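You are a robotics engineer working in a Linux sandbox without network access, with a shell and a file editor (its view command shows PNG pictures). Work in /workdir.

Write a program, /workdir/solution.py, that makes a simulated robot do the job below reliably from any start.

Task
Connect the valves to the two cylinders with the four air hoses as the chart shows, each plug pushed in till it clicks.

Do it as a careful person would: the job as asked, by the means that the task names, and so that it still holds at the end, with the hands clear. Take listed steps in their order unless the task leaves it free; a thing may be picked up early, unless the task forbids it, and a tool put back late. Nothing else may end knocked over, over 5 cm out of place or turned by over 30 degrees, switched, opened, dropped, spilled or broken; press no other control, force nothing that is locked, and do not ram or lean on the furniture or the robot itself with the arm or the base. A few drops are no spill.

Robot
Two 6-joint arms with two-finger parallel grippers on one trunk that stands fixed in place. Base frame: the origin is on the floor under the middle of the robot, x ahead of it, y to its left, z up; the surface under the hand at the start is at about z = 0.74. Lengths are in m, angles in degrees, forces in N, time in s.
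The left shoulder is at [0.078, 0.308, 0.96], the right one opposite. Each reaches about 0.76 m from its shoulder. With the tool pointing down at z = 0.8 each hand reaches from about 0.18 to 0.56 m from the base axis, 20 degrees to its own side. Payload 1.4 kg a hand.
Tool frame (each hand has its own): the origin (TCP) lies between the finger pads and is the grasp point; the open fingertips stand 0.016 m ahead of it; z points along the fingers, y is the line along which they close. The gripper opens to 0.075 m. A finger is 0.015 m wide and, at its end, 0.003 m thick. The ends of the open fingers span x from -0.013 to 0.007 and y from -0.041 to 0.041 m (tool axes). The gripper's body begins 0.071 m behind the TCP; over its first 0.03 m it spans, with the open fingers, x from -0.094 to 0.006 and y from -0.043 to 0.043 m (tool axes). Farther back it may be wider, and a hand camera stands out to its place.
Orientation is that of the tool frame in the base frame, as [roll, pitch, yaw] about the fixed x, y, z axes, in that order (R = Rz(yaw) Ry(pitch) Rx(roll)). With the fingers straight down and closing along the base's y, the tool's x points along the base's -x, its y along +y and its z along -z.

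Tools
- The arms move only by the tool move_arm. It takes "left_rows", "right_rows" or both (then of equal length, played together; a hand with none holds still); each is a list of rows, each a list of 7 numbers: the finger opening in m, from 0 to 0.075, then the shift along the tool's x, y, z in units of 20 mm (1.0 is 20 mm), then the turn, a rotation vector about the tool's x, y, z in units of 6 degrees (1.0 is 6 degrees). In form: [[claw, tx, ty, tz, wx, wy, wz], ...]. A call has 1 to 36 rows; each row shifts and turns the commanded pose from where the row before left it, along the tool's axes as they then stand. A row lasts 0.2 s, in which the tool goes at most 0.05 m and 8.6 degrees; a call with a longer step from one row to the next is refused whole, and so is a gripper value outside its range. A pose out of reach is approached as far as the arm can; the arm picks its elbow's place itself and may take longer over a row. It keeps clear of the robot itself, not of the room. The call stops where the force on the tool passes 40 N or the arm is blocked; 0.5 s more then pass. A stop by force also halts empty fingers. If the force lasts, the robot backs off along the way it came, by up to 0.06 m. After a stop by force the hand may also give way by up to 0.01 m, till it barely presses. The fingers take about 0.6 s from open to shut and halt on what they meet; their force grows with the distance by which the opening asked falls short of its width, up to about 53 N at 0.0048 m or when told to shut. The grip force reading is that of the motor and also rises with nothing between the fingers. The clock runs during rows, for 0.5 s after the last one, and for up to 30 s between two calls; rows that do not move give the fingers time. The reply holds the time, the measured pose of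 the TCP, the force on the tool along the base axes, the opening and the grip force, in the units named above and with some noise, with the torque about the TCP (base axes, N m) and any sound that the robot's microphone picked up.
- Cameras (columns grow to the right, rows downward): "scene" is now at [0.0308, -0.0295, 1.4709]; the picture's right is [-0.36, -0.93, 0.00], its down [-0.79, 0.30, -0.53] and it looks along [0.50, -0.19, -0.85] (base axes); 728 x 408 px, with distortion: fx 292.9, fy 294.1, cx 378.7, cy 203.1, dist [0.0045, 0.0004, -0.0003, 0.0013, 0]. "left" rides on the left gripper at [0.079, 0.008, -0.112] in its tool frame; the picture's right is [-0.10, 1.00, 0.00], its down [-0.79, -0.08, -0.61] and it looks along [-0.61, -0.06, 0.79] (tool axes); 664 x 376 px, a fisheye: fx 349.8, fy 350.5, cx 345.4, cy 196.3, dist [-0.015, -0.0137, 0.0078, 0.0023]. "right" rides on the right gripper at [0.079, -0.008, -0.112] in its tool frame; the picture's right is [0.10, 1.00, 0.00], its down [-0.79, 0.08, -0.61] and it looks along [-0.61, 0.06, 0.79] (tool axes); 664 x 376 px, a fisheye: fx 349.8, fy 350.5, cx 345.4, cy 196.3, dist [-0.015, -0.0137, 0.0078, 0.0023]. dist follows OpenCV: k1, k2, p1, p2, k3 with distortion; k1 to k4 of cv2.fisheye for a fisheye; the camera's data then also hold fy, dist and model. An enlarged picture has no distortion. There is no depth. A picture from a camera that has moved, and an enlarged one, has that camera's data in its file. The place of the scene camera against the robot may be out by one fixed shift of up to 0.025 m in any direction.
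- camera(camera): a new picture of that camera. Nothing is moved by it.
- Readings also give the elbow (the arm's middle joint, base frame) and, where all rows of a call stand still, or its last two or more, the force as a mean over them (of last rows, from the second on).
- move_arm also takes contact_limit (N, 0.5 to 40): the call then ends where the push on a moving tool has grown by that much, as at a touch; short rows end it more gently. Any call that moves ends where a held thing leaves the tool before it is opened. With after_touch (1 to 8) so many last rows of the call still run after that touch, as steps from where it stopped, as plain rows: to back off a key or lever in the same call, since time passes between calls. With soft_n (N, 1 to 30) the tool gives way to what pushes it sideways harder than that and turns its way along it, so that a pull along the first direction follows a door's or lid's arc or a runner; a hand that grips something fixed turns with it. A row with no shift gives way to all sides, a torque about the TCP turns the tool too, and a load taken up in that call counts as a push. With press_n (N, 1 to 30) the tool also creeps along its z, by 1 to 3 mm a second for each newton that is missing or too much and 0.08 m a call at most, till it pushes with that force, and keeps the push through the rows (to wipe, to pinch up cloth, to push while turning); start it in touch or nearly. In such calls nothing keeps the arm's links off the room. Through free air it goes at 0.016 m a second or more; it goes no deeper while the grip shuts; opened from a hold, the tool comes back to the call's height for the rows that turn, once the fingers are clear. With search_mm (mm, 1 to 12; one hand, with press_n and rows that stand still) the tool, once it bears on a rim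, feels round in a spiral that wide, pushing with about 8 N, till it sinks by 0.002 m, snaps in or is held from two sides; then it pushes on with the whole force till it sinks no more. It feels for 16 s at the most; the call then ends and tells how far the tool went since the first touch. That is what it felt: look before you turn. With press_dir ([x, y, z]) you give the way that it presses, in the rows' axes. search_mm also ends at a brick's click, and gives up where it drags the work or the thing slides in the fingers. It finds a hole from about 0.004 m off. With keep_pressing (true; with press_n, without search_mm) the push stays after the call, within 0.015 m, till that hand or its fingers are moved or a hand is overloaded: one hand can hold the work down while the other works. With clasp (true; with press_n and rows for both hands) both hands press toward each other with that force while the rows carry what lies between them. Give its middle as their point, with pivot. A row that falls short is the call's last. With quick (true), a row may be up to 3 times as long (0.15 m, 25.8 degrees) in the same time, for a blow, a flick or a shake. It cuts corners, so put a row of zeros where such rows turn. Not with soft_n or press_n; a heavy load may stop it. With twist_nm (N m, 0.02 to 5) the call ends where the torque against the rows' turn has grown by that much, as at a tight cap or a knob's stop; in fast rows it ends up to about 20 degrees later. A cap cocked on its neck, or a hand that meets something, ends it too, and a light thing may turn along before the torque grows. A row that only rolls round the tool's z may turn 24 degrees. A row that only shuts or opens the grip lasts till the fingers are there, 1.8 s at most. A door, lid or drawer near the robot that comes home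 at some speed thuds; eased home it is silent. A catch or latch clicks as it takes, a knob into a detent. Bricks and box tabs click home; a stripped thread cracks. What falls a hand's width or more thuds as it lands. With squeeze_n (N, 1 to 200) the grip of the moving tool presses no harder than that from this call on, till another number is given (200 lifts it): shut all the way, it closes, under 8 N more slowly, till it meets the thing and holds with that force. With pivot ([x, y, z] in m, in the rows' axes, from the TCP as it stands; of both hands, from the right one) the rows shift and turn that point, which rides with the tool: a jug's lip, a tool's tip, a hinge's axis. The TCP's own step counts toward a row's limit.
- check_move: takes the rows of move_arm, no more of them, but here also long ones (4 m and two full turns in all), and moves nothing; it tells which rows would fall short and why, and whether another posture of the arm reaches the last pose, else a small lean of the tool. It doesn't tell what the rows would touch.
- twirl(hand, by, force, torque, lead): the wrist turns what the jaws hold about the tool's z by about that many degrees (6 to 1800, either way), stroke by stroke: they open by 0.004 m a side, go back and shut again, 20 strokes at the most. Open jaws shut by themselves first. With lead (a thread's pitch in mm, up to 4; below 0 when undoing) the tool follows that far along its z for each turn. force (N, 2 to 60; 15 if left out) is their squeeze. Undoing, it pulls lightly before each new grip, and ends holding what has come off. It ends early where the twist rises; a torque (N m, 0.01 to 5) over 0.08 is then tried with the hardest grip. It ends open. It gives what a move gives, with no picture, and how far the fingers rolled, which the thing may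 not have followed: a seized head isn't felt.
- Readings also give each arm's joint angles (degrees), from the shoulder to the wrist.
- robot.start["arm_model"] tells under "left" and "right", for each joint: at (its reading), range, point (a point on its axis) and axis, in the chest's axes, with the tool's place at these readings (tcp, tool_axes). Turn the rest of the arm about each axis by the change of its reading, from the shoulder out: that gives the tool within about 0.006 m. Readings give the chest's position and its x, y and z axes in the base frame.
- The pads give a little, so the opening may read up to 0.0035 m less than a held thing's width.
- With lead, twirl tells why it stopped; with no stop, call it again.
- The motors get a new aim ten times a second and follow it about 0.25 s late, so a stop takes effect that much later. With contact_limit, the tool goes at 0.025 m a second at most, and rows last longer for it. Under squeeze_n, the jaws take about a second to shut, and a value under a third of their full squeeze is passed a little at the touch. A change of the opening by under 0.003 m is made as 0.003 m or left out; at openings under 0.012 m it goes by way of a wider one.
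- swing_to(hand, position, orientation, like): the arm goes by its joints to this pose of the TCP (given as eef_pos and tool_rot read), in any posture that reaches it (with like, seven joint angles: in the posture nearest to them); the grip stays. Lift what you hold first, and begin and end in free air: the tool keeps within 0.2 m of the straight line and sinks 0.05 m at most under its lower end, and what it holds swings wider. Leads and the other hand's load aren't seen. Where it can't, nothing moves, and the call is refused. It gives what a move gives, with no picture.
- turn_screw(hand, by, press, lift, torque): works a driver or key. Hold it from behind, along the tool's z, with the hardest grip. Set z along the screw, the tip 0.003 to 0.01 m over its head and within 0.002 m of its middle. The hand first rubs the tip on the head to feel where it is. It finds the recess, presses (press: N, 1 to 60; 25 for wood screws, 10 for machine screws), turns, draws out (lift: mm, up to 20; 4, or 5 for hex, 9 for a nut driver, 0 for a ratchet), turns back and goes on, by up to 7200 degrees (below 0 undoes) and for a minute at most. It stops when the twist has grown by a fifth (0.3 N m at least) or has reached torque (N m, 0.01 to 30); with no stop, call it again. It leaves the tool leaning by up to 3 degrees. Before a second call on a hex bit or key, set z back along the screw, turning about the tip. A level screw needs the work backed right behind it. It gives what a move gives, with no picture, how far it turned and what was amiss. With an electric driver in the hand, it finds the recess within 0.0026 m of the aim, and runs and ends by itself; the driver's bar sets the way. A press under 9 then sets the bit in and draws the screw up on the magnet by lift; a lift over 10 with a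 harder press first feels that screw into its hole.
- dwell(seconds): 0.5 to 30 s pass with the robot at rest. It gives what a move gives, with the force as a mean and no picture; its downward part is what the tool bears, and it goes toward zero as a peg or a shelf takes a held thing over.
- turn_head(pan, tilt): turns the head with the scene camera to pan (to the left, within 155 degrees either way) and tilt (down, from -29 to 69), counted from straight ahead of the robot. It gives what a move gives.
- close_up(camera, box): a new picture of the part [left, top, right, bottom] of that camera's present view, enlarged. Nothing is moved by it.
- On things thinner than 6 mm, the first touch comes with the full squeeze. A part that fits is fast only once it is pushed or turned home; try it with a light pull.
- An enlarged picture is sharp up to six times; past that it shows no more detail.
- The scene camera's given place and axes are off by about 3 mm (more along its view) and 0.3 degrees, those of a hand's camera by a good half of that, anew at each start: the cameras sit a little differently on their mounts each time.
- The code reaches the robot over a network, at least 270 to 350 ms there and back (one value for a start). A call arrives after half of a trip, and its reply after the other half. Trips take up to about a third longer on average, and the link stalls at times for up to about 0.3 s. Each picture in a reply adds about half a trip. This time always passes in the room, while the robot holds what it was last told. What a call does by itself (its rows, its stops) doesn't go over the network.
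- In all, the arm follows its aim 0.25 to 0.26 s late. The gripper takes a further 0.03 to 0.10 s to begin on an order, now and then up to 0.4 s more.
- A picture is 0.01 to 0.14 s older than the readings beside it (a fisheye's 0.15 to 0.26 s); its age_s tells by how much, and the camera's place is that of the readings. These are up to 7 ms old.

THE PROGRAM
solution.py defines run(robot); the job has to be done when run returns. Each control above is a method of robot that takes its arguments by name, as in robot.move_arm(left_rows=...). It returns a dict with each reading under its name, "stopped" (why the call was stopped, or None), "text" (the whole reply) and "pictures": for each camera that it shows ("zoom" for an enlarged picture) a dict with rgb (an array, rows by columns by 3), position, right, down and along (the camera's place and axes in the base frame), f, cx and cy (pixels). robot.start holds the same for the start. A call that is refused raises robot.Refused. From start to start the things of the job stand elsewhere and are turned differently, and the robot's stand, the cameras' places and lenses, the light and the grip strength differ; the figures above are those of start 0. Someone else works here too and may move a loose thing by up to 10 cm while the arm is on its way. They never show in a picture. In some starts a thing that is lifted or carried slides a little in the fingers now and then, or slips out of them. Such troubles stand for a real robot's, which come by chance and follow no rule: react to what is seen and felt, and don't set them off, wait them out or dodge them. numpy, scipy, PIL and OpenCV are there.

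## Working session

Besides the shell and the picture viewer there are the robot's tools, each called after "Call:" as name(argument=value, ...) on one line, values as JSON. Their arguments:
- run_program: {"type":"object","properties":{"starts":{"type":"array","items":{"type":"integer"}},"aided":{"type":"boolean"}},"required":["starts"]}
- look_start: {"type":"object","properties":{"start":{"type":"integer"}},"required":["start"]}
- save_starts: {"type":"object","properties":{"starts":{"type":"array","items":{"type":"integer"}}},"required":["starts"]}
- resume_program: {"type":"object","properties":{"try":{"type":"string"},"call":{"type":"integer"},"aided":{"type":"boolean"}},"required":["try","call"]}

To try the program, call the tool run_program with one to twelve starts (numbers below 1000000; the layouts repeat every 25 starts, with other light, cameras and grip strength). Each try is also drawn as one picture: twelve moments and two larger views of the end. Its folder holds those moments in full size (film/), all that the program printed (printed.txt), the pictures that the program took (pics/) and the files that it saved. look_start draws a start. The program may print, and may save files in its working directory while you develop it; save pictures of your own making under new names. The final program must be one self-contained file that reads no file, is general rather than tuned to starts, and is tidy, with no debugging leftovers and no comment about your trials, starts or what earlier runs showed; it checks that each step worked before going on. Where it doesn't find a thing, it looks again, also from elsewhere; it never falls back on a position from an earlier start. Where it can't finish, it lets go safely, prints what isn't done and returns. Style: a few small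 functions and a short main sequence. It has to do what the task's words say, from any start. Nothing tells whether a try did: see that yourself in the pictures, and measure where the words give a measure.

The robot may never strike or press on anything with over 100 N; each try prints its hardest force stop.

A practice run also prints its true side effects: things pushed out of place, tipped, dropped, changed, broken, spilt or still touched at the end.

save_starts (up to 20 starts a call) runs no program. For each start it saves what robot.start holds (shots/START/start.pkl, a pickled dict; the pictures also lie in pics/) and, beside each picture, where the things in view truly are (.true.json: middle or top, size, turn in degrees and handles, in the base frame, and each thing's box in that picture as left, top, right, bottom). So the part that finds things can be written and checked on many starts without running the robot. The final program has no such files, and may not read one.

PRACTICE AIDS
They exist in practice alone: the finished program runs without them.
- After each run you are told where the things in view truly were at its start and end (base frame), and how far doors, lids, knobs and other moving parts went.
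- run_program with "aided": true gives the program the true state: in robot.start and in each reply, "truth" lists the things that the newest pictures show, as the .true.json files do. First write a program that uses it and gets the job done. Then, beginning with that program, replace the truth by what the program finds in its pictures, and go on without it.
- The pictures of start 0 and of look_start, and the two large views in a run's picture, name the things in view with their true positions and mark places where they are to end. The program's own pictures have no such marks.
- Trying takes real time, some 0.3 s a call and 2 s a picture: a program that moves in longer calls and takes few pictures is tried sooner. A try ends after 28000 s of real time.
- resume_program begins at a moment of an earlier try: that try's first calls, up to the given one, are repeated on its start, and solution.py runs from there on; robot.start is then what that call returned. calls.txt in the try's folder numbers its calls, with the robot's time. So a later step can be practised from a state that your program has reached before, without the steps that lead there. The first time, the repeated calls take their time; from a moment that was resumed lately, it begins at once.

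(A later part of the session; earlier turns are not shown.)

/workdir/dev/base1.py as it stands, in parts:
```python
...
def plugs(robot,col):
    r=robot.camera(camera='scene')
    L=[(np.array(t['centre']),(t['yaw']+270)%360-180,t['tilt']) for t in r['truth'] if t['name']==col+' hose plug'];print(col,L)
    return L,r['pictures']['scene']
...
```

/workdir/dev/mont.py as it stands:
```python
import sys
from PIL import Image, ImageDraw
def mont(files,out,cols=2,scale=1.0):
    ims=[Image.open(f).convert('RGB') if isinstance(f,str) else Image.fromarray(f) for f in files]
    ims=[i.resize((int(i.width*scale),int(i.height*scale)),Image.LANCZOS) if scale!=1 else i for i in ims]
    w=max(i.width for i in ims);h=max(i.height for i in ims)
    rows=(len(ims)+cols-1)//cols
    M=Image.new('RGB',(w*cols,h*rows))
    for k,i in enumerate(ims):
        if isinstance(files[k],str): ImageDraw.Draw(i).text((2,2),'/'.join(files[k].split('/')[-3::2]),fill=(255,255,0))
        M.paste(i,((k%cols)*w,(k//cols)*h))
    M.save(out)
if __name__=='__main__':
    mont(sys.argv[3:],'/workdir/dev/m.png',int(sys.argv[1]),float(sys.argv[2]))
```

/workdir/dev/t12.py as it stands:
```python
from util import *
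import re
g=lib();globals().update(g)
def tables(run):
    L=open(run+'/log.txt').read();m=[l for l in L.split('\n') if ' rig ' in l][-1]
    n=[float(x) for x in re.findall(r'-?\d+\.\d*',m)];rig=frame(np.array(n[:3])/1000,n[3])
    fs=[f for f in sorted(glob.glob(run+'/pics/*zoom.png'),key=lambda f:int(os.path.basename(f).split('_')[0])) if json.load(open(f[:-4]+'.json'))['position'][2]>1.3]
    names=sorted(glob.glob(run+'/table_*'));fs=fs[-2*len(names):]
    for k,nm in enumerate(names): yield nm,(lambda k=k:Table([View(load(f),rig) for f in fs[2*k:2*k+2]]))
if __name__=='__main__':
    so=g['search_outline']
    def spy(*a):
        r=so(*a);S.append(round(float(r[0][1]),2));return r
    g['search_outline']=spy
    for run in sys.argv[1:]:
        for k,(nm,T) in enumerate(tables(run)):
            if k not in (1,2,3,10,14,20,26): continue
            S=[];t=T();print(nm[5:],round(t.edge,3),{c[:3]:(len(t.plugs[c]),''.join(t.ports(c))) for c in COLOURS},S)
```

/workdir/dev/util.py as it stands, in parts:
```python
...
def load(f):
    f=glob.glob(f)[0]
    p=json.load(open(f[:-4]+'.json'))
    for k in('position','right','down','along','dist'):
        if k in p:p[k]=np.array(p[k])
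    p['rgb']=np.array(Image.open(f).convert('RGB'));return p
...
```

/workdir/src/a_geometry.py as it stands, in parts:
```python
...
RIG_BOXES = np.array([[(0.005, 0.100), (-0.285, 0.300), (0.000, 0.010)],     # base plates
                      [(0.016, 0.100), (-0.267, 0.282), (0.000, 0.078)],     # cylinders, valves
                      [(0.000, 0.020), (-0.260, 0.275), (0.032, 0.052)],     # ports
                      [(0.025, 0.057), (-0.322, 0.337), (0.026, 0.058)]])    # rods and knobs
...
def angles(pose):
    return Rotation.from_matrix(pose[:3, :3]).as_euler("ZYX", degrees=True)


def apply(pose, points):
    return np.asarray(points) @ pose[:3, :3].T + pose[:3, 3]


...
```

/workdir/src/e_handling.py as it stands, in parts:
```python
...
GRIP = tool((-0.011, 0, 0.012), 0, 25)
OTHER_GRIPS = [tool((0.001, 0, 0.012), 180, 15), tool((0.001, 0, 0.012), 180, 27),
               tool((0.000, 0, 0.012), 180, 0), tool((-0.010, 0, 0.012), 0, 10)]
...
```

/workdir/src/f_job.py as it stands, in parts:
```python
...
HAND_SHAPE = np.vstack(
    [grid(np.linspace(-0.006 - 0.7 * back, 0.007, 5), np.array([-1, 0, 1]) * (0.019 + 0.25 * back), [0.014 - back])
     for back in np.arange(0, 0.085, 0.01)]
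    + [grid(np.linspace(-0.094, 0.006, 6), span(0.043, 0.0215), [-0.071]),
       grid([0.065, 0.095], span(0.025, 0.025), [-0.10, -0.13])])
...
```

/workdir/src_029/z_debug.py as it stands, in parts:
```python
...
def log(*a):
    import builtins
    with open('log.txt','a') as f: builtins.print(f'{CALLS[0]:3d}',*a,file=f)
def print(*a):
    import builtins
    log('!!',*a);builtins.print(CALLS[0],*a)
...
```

View /workdir/dev/m.png

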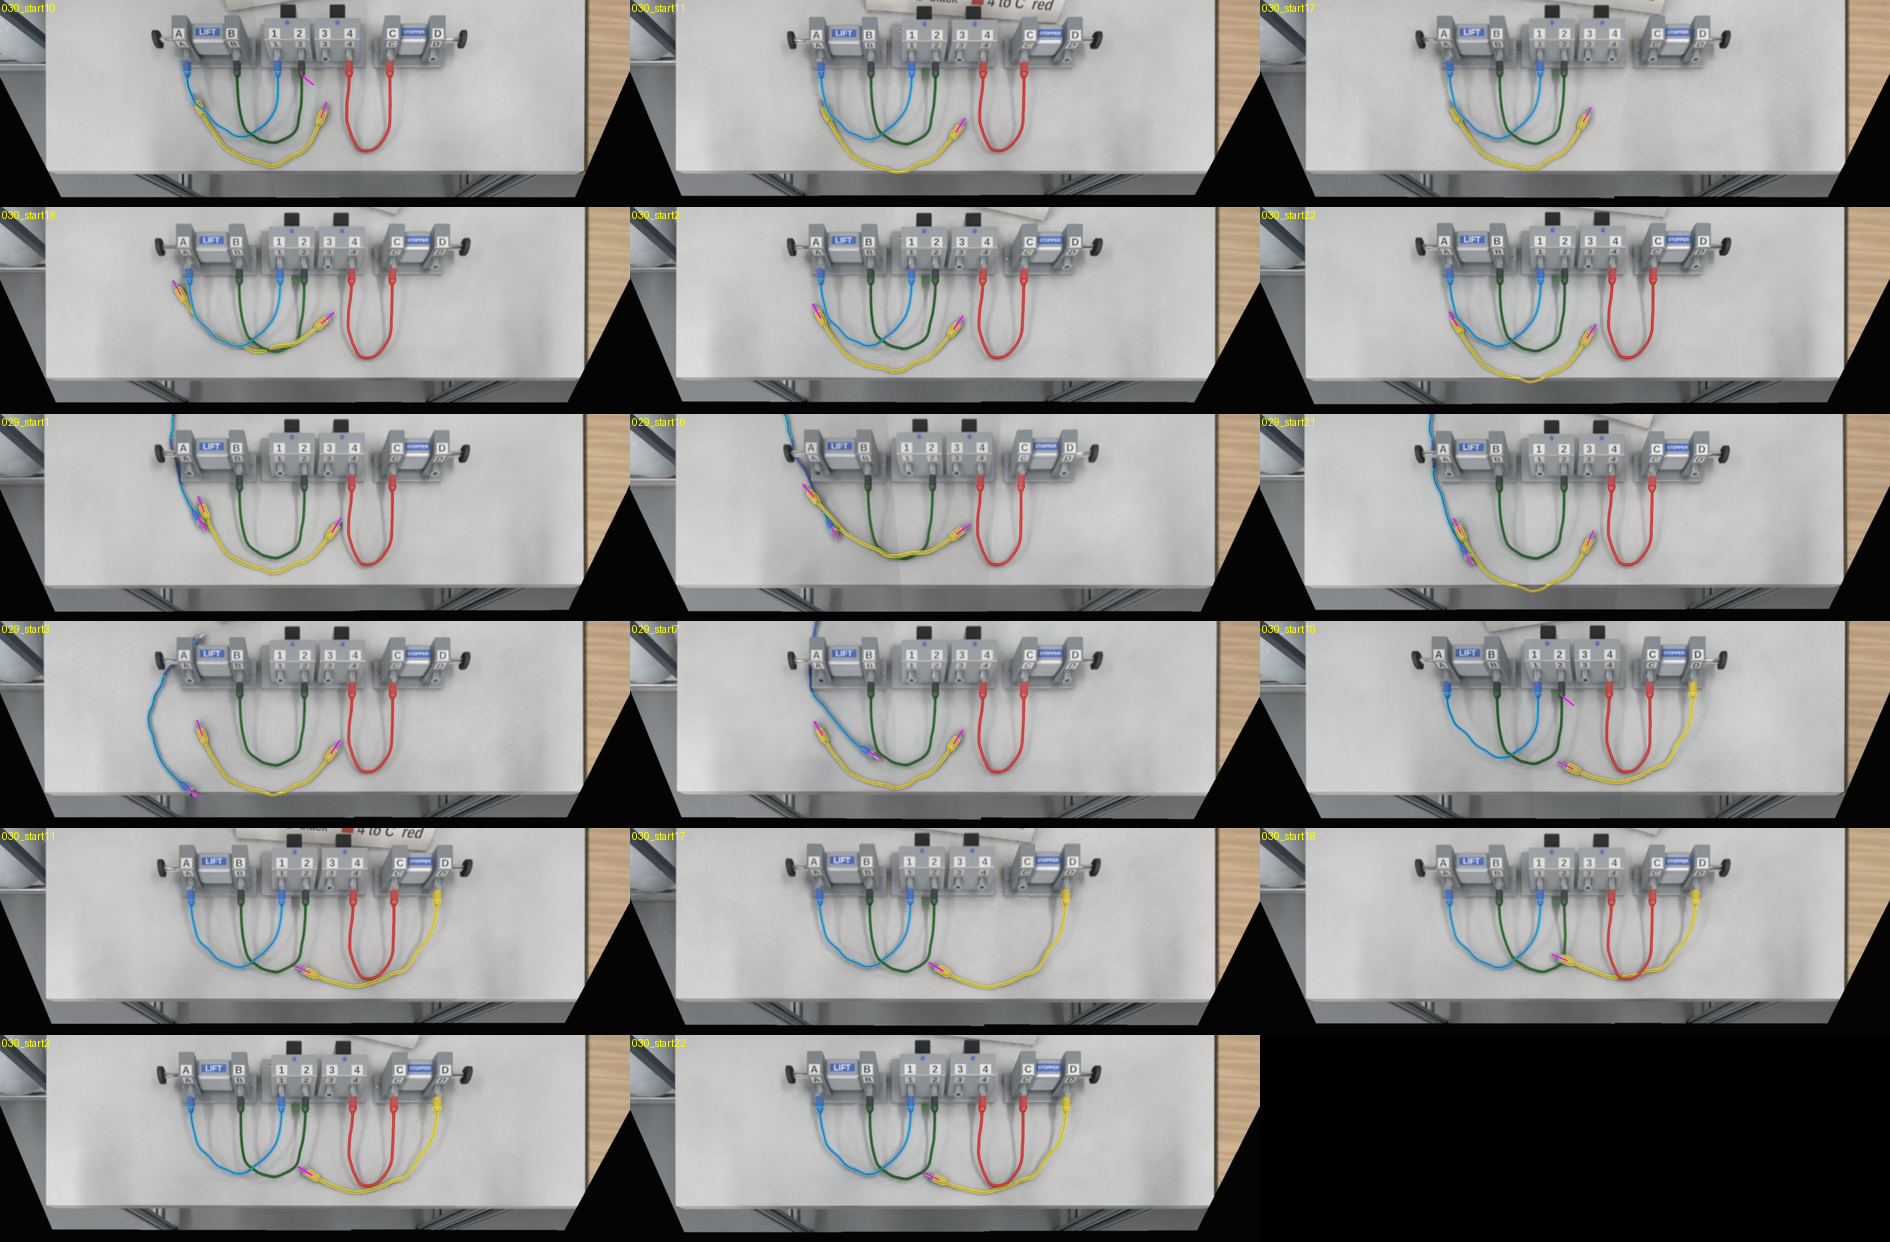

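```bash
cd /workdir && cat > dev/t19.py <<'E'
from util import *
import re
S=[]
for r in sorted(sum((glob.glob(a) for a in sys.argv[1:]),[])):
    out=[]
    for l in open(r+'/log.txt'):
        n=[float(x) for x in re.findall(r'-?\d+\.\d*',l)];w=l.split()
        if w[1]=='pick':side=w[3][0]
        if w[1]=='port':port=w[2]
        if w[1]=='held':held=n[:6]+[int(w[-2])]
        if w[1]=='creep':cr=n[1:4]
        if w[1]=='touch':t=n[:3]
        if w[1]=='13':
            ok=n[0]>7
            out.append(f"{port}{side}({n[1]:.1f},{n[2]:.1f}){'' if ok else 'X'}");S.append((port,ok,n[1],n[2]))
            if not ok: print('   fail',r[5:],w[0],port,'held',held,'creep',cr,'touch',t,'13N',n[:3])
    print(r[5:],*out)
for p in 'AB1234CD':
    a=np.array([s[2:] for s in S if s[0]==p and s[1]]);print(p,len(a),a.mean(0).round(1),a.std(0).round(1))
E
python3 dev/t19.py 'runs/030*'; grep " lay " runs/030_start22/log.txt
```

```text
   fail 030_start10 83 A held [-0.9, 0.4, 2.4, 0.8, -2.6, 0.0, 103] creep [-2.1, 1.1, -0.4] touch [0.5, -0.1, -0.9] 13N [1.1, 0.1, -0.8]
030_start10 1l(-0.1,0.1) Al(0.1,-0.8)X Al(-0.3,0.9) Bl(0.7,0.5) 2l(1.1,0.1) 4r(-0.1,1.8) Cr(0.1,1.5) Dr(0.5,1.0) 3r(0.2,1.5)
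030_start11 1l(1.0,0.0) Al(1.1,-1.1) Br(-1.1,-1.1) 2r(-1.4,-2.2) 4r(-1.0,-2.2) Cr(0.4,-2.2) Dr(-0.1,-1.2) 3r(-0.5,-2.6)
030_start12 1l(1.1,-0.7) Al(0.5,-0.4) Bl(1.3,-0.5) 2r(0.3,1.2) 4r(-0.6,1.3) Cr(1.0,1.7)
030_start17 1l(0.7,-1.2) Al(-1.0,-1.5) Bl(1.4,-1.7) 2r(-0.8,-0.7) Dr(-0.1,-0.9) 3r(-0.4,-1.0)
030_start18 1l(0.3,-0.8) Al(0.3,-0.6) Bl(0.2,-0.9) 2r(0.8,0.7) 4r(-0.1,-0.2) Cr(-0.2,-0.3) Dr(0.7,-1.2) 3r(0.1,-0.5)
   fail 030_start19 153 B held [-6.4, 3.6, 2.5, 0.2, -2.3, -0.0, 111] creep [-1.6, -1.1, 0.4] touch [0.7, -0.4, -3.6] 13N [1.0, 0.1, -5.3]
030_start19 1l(0.7,-2.3) Bl(0.1,-5.3)X Bl(0.7,-2.2) 2r(-1.0,0.0)
030_start2 1l(0.8,-0.7) Al(1.6,-1.9) Br(-0.3,1.0) 2r(-0.8,0.6) 4r(-0.3,0.8) Cr(-1.1,1.0) Dr(-2.0,0.9) 3r(-0.3,0.5)
   fail 030_start22 190 2 held [-2.3, 1.7, 0.5, 0.2, 0.7, 0.0, 100] creep [-2.1, 0.9, -0.4] touch [1.1, -0.8, -3.8] 13N [1.2, -0.6, -5.3]
   fail 030_start22 347 D held [-3.1, 1.4, -0.0, -0.2, -0.5, -0.0, 117] creep [-2.9, 0.8, 0.2] touch [2.0, -0.4, -0.5] 13N [2.3, 0.4, -0.3]
030_start22 1l(1.4,-1.3) Al(1.1,-1.0) Bl(1.5,-0.9) 2r(-0.6,-5.3)X 2r(0.6,0.7) 4r(1.0,1.4) Cr(0.2,-0.1) Dr(0.4,-0.3)X Dr(0.7,1.4) 3r(0.5,0.7)
A 7 [ 0.5 -0.8] [0.8 0.8]
B 8 [ 0.6 -0.7] [0.9 1. ]
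1 8 [ 0.7 -0.9] [0.4 0.7]
2 8 [-0.1  0. ] [0.9 1. ]
3 6 [-0.1 -0.2] [0.4 1.3]
4 6 [-0.2  0.5] [0.6 1.4]
C 6 [0.1 0.3] [0.6 1.3]
D 6 [-0.1  0. ] [0.9 1.1]
 22   lay [-165.     0.     8.7] [-130.    0.    0.] 0.203
100   lay [-165.     0.     8.7] [120.   0.   0.] 0.094
114   lay [-105.     0.     8.7] [10.  0.  0.] 0.066
129   lay [-105.     0.     8.7] [10.  0.  0.] 0.066
225   lay [-165.     0.     8.7] [120.   0.   0.] 0.025
304   lay [-165.   -10.     8.7] [-130.    0.    0.] 0.026
318   lay [-120.   -10.     8.7] [-10.   0.   0.] 0.02
```

```bash
cd /workdir && cat > dev/t20.py <<'E'
from t12 import *
def show(p): return f"{(p[:3,3]*1000).round(1)} {angles(p).round(1)}"
def clearance(hand,boxes):
    points = apply(hand, HAND_SHAPE)[:, None]
    outside = norm(np.maximum(boxes[..., 0] - points, points - boxes[..., 1]).clip(0),axis=2)
    i,j=np.unravel_index(outside.argmin(),outside.shape)
    return round(outside.min()*1000,1),points[i,0].round(3),int(j)
for run,k,c in (('runs/030_start2',0,'blue'),('runs/030_start12',13,'yellow'),('runs/030_start18',0,'yellow'),('runs/030_start11',0,'yellow')):
    nm,T=list(tables(run))[k];t=T();print(nm)
    for p in t.plugs[c]:
        print(show(p))
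        for gr in [GRIP,*OTHER_GRIPS]: print('   ',clearance(p@gr,RIG_BOXES),clearance(p@gr,np.array([[(-0.04,0),(0.255,0.275),(0.032,0.052)]])))
E
python3 dev/t20.py; python3 -c "
import json;print(json.load(open('/workdir/runs/030_start2/pics/018_zoom.json')))"; python3 dev/mont.py 2 0.7 runs/030_start2/table_0014.jpg runs/030_start2/table_0024.jpg runs/030_start2/pics/018_zoom.png runs/030_start17/pics/019_zoom.png
```

```text
runs/030_start2/table_0014.jpg
[-31.2 273.2   8.7] [-120.    0.    0.]
    (np.float64(0.1), array([-0.   ,  0.274,  0.036]), 2) (np.float64(0.0), array([-0.034,  0.269,  0.035]), 0)
    (np.float64(0.0), array([0.002, 0.272, 0.052]), 2) (np.float64(0.0), array([-0.002,  0.271,  0.041]), 0)
    (np.float64(0.4), array([-0.   ,  0.274,  0.047]), 2) (np.float64(0.0), array([-0.003,  0.273,  0.035]), 0)
    (np.float64(0.0), array([0.001, 0.27 , 0.047]), 2) (np.float64(0.0), array([-0.003,  0.269,  0.037]), 0)
    (np.float64(0.4), array([-0.   ,  0.269,  0.047]), 2) (np.float64(0.0), array([-0.038,  0.261,  0.041]), 0)
runs/030_start12/table_0257.jpg
[-54.  283.5   8.7] [-145.    0.    0.]
    (np.float64(8.6), array([0.009, 0.275, 0.083]), 1) (np.float64(0.0), array([-0.038,  0.262,  0.043]), 0)
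    (np.float64(17.0), array([-0.017,  0.274,  0.055]), 2) (np.float64(0.0), array([-0.022,  0.274,  0.043]), 0)
    (np.float64(24.2), array([-0.023,  0.27 ,  0.059]), 2) (np.float64(0.0), array([-0.029,  0.272,  0.035]), 0)
    (np.float64(5.1), array([0.012, 0.285, 0.077]), 1) (np.float64(0.0), array([-0.024,  0.272,  0.037]), 0)
    (np.float64(17.2), array([-0.017,  0.271,  0.055]), 2) (np.float64(0.0), array([-0.036,  0.263,  0.038]), 0)
runs/030_start18/table_0014.jpg
[-31.3 247.9   8.7] [-105.    0.    0.]
    (np.float64(0.0), array([0.001, 0.264, 0.032]), 2) (np.float64(0.0), array([-0.029,  0.256,  0.039]), 0)
    (np.float64(0.0), array([0.001, 0.255, 0.052]), 2) (np.float64(0.0), array([-0.   ,  0.261,  0.043]), 0)
    (np.float64(1.6), array([-0.002,  0.256,  0.047]), 2) (np.float64(0.0), array([-0.004,  0.255,  0.035]), 0)
    (np.float64(0.0), array([0.001, 0.267, 0.037]), 2) (np.float64(0.0), array([-0.024,  0.274,  0.037]), 0)
    (np.float64(0.0), array([0.002, 0.261, 0.045]), 2) (np.float64(0.0), array([-0.028,  0.259,  0.037]), 0)
runs/030_start11/table_0014.jpg
[-46.1 263.4   8.7] [-120.    0.    0.]
    (np.float64(2.7), array([-0.003,  0.276,  0.05 ]), 2) (np.float64(0.0), array([-0.019,  0.258,  0.039]), 0)
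    (np.float64(8.8), array([-0.008,  0.271,  0.055]), 2) (np.float64(0.0), array([-0.013,  0.268,  0.043]), 0)
    (np.float64(14.2), array([-0.012,  0.264,  0.059]), 2) (np.float64(0.0), array([-0.018,  0.264,  0.035]), 0)
    (np.float64(5.2), array([-0.004,  0.278,  0.047]), 2) (np.float64(0.0), array([-0.01 ,  0.274,  0.037]), 0)
    (np.float64(7.8), array([-0.007,  0.268,  0.055]), 2) (np.float64(0.0), array([-0.017,  0.26 ,  0.037]), 0)
{'position': [0.0404, -0.0001, 1.4751], 'right': [-0.0003, -1.0, 0.0], 'down': [-0.8196, 0.0002, -0.5729], 'along': [0.5729, -0.0002, -0.8196], 'f': 744.4, 'cx': 24.1, 'cy': 85.4, 'age_s': 0.027}Traceback (most recent call last):
  File "/workdir/dev/mont.py", line 14, in <module>
    mont(sys.argv[3:],'/workdir/dev/m.png',int(sys.argv[1]),float(sys.argv[2]))
    ~~~~^^^^^^^^^^^^^^^^^^^^^^^^^^^^^^^^^^^^^^^^^^^^^^^^^^^^^^^^^^^^^^^^^^^^^^^
  File "/workdir/dev/mont.py", line 4, in mont
    ims=[Image.open(f).convert('RGB') if isinstance(f,str) else Image.fromarray(f) for f in files]
         ~~~~~~~~~~^^^
    fp = builtins.open(filename, "rb")
FileNotFoundError: [Errno 2] No such file or directory: 'runs/030_start17/pics/019_zoom.png'
```

View /workdir/dev/m.png

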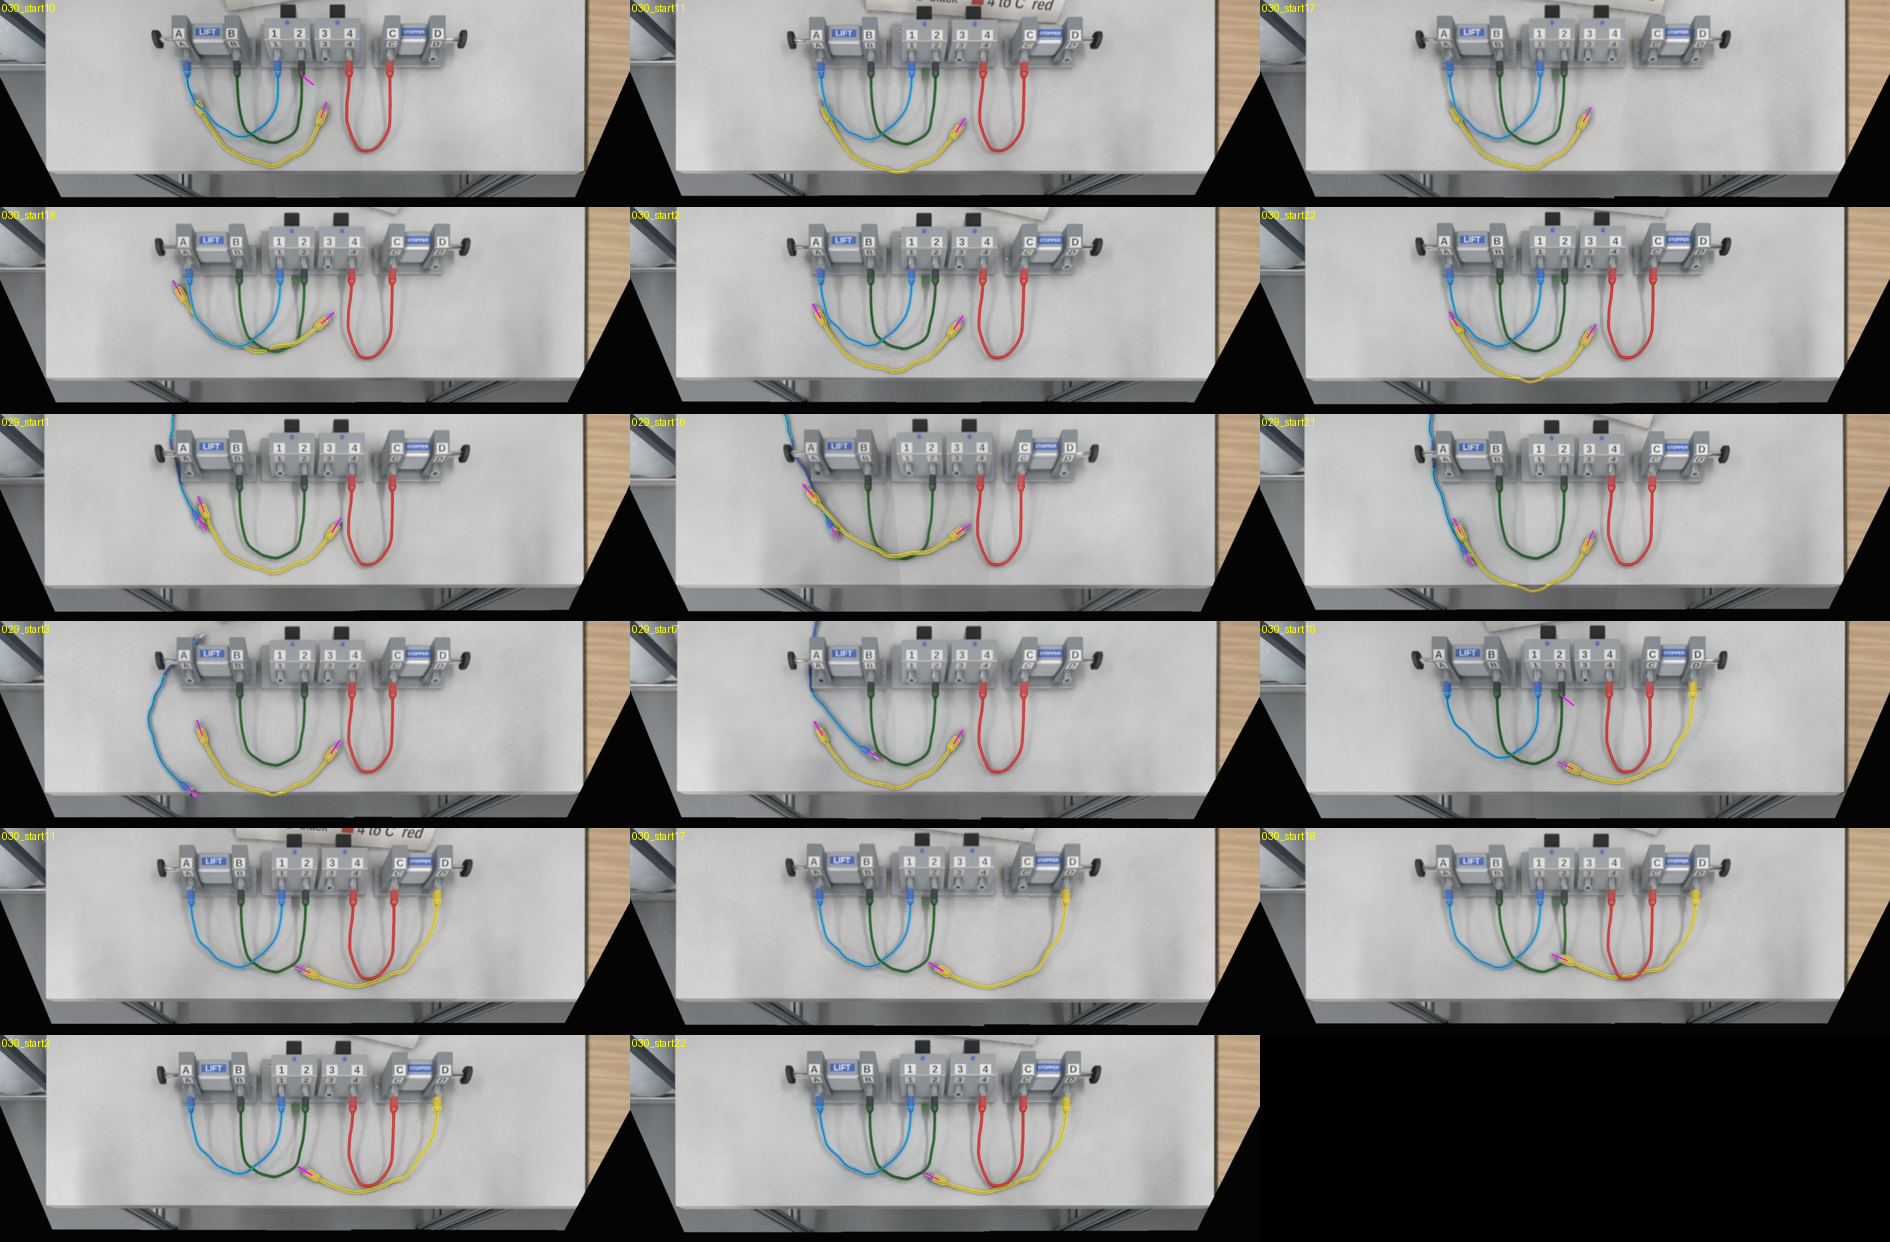

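```bash
cd /workdir/runs && F=""; for r in 030_start{2,11,18}; do for pat in "pick blue.*for A" "pick yellow left.*for D"; do n=$(grep "$pat" $r/log.txt | head -1 | awk '{printf "%04d",$1}'); F="$F $r/table_$n.jpg"; done; done; python3 ../dev/mont.py 2 0.55 030_start2/table_0014.jpg 030_start2/table_0024.jpg $F; cp ../dev/m.png ../dev/m1.png; python3 ../dev/mont.py 2 1 030_start2/pics/01[78]_zoom.png
```

```text
(no output)
```

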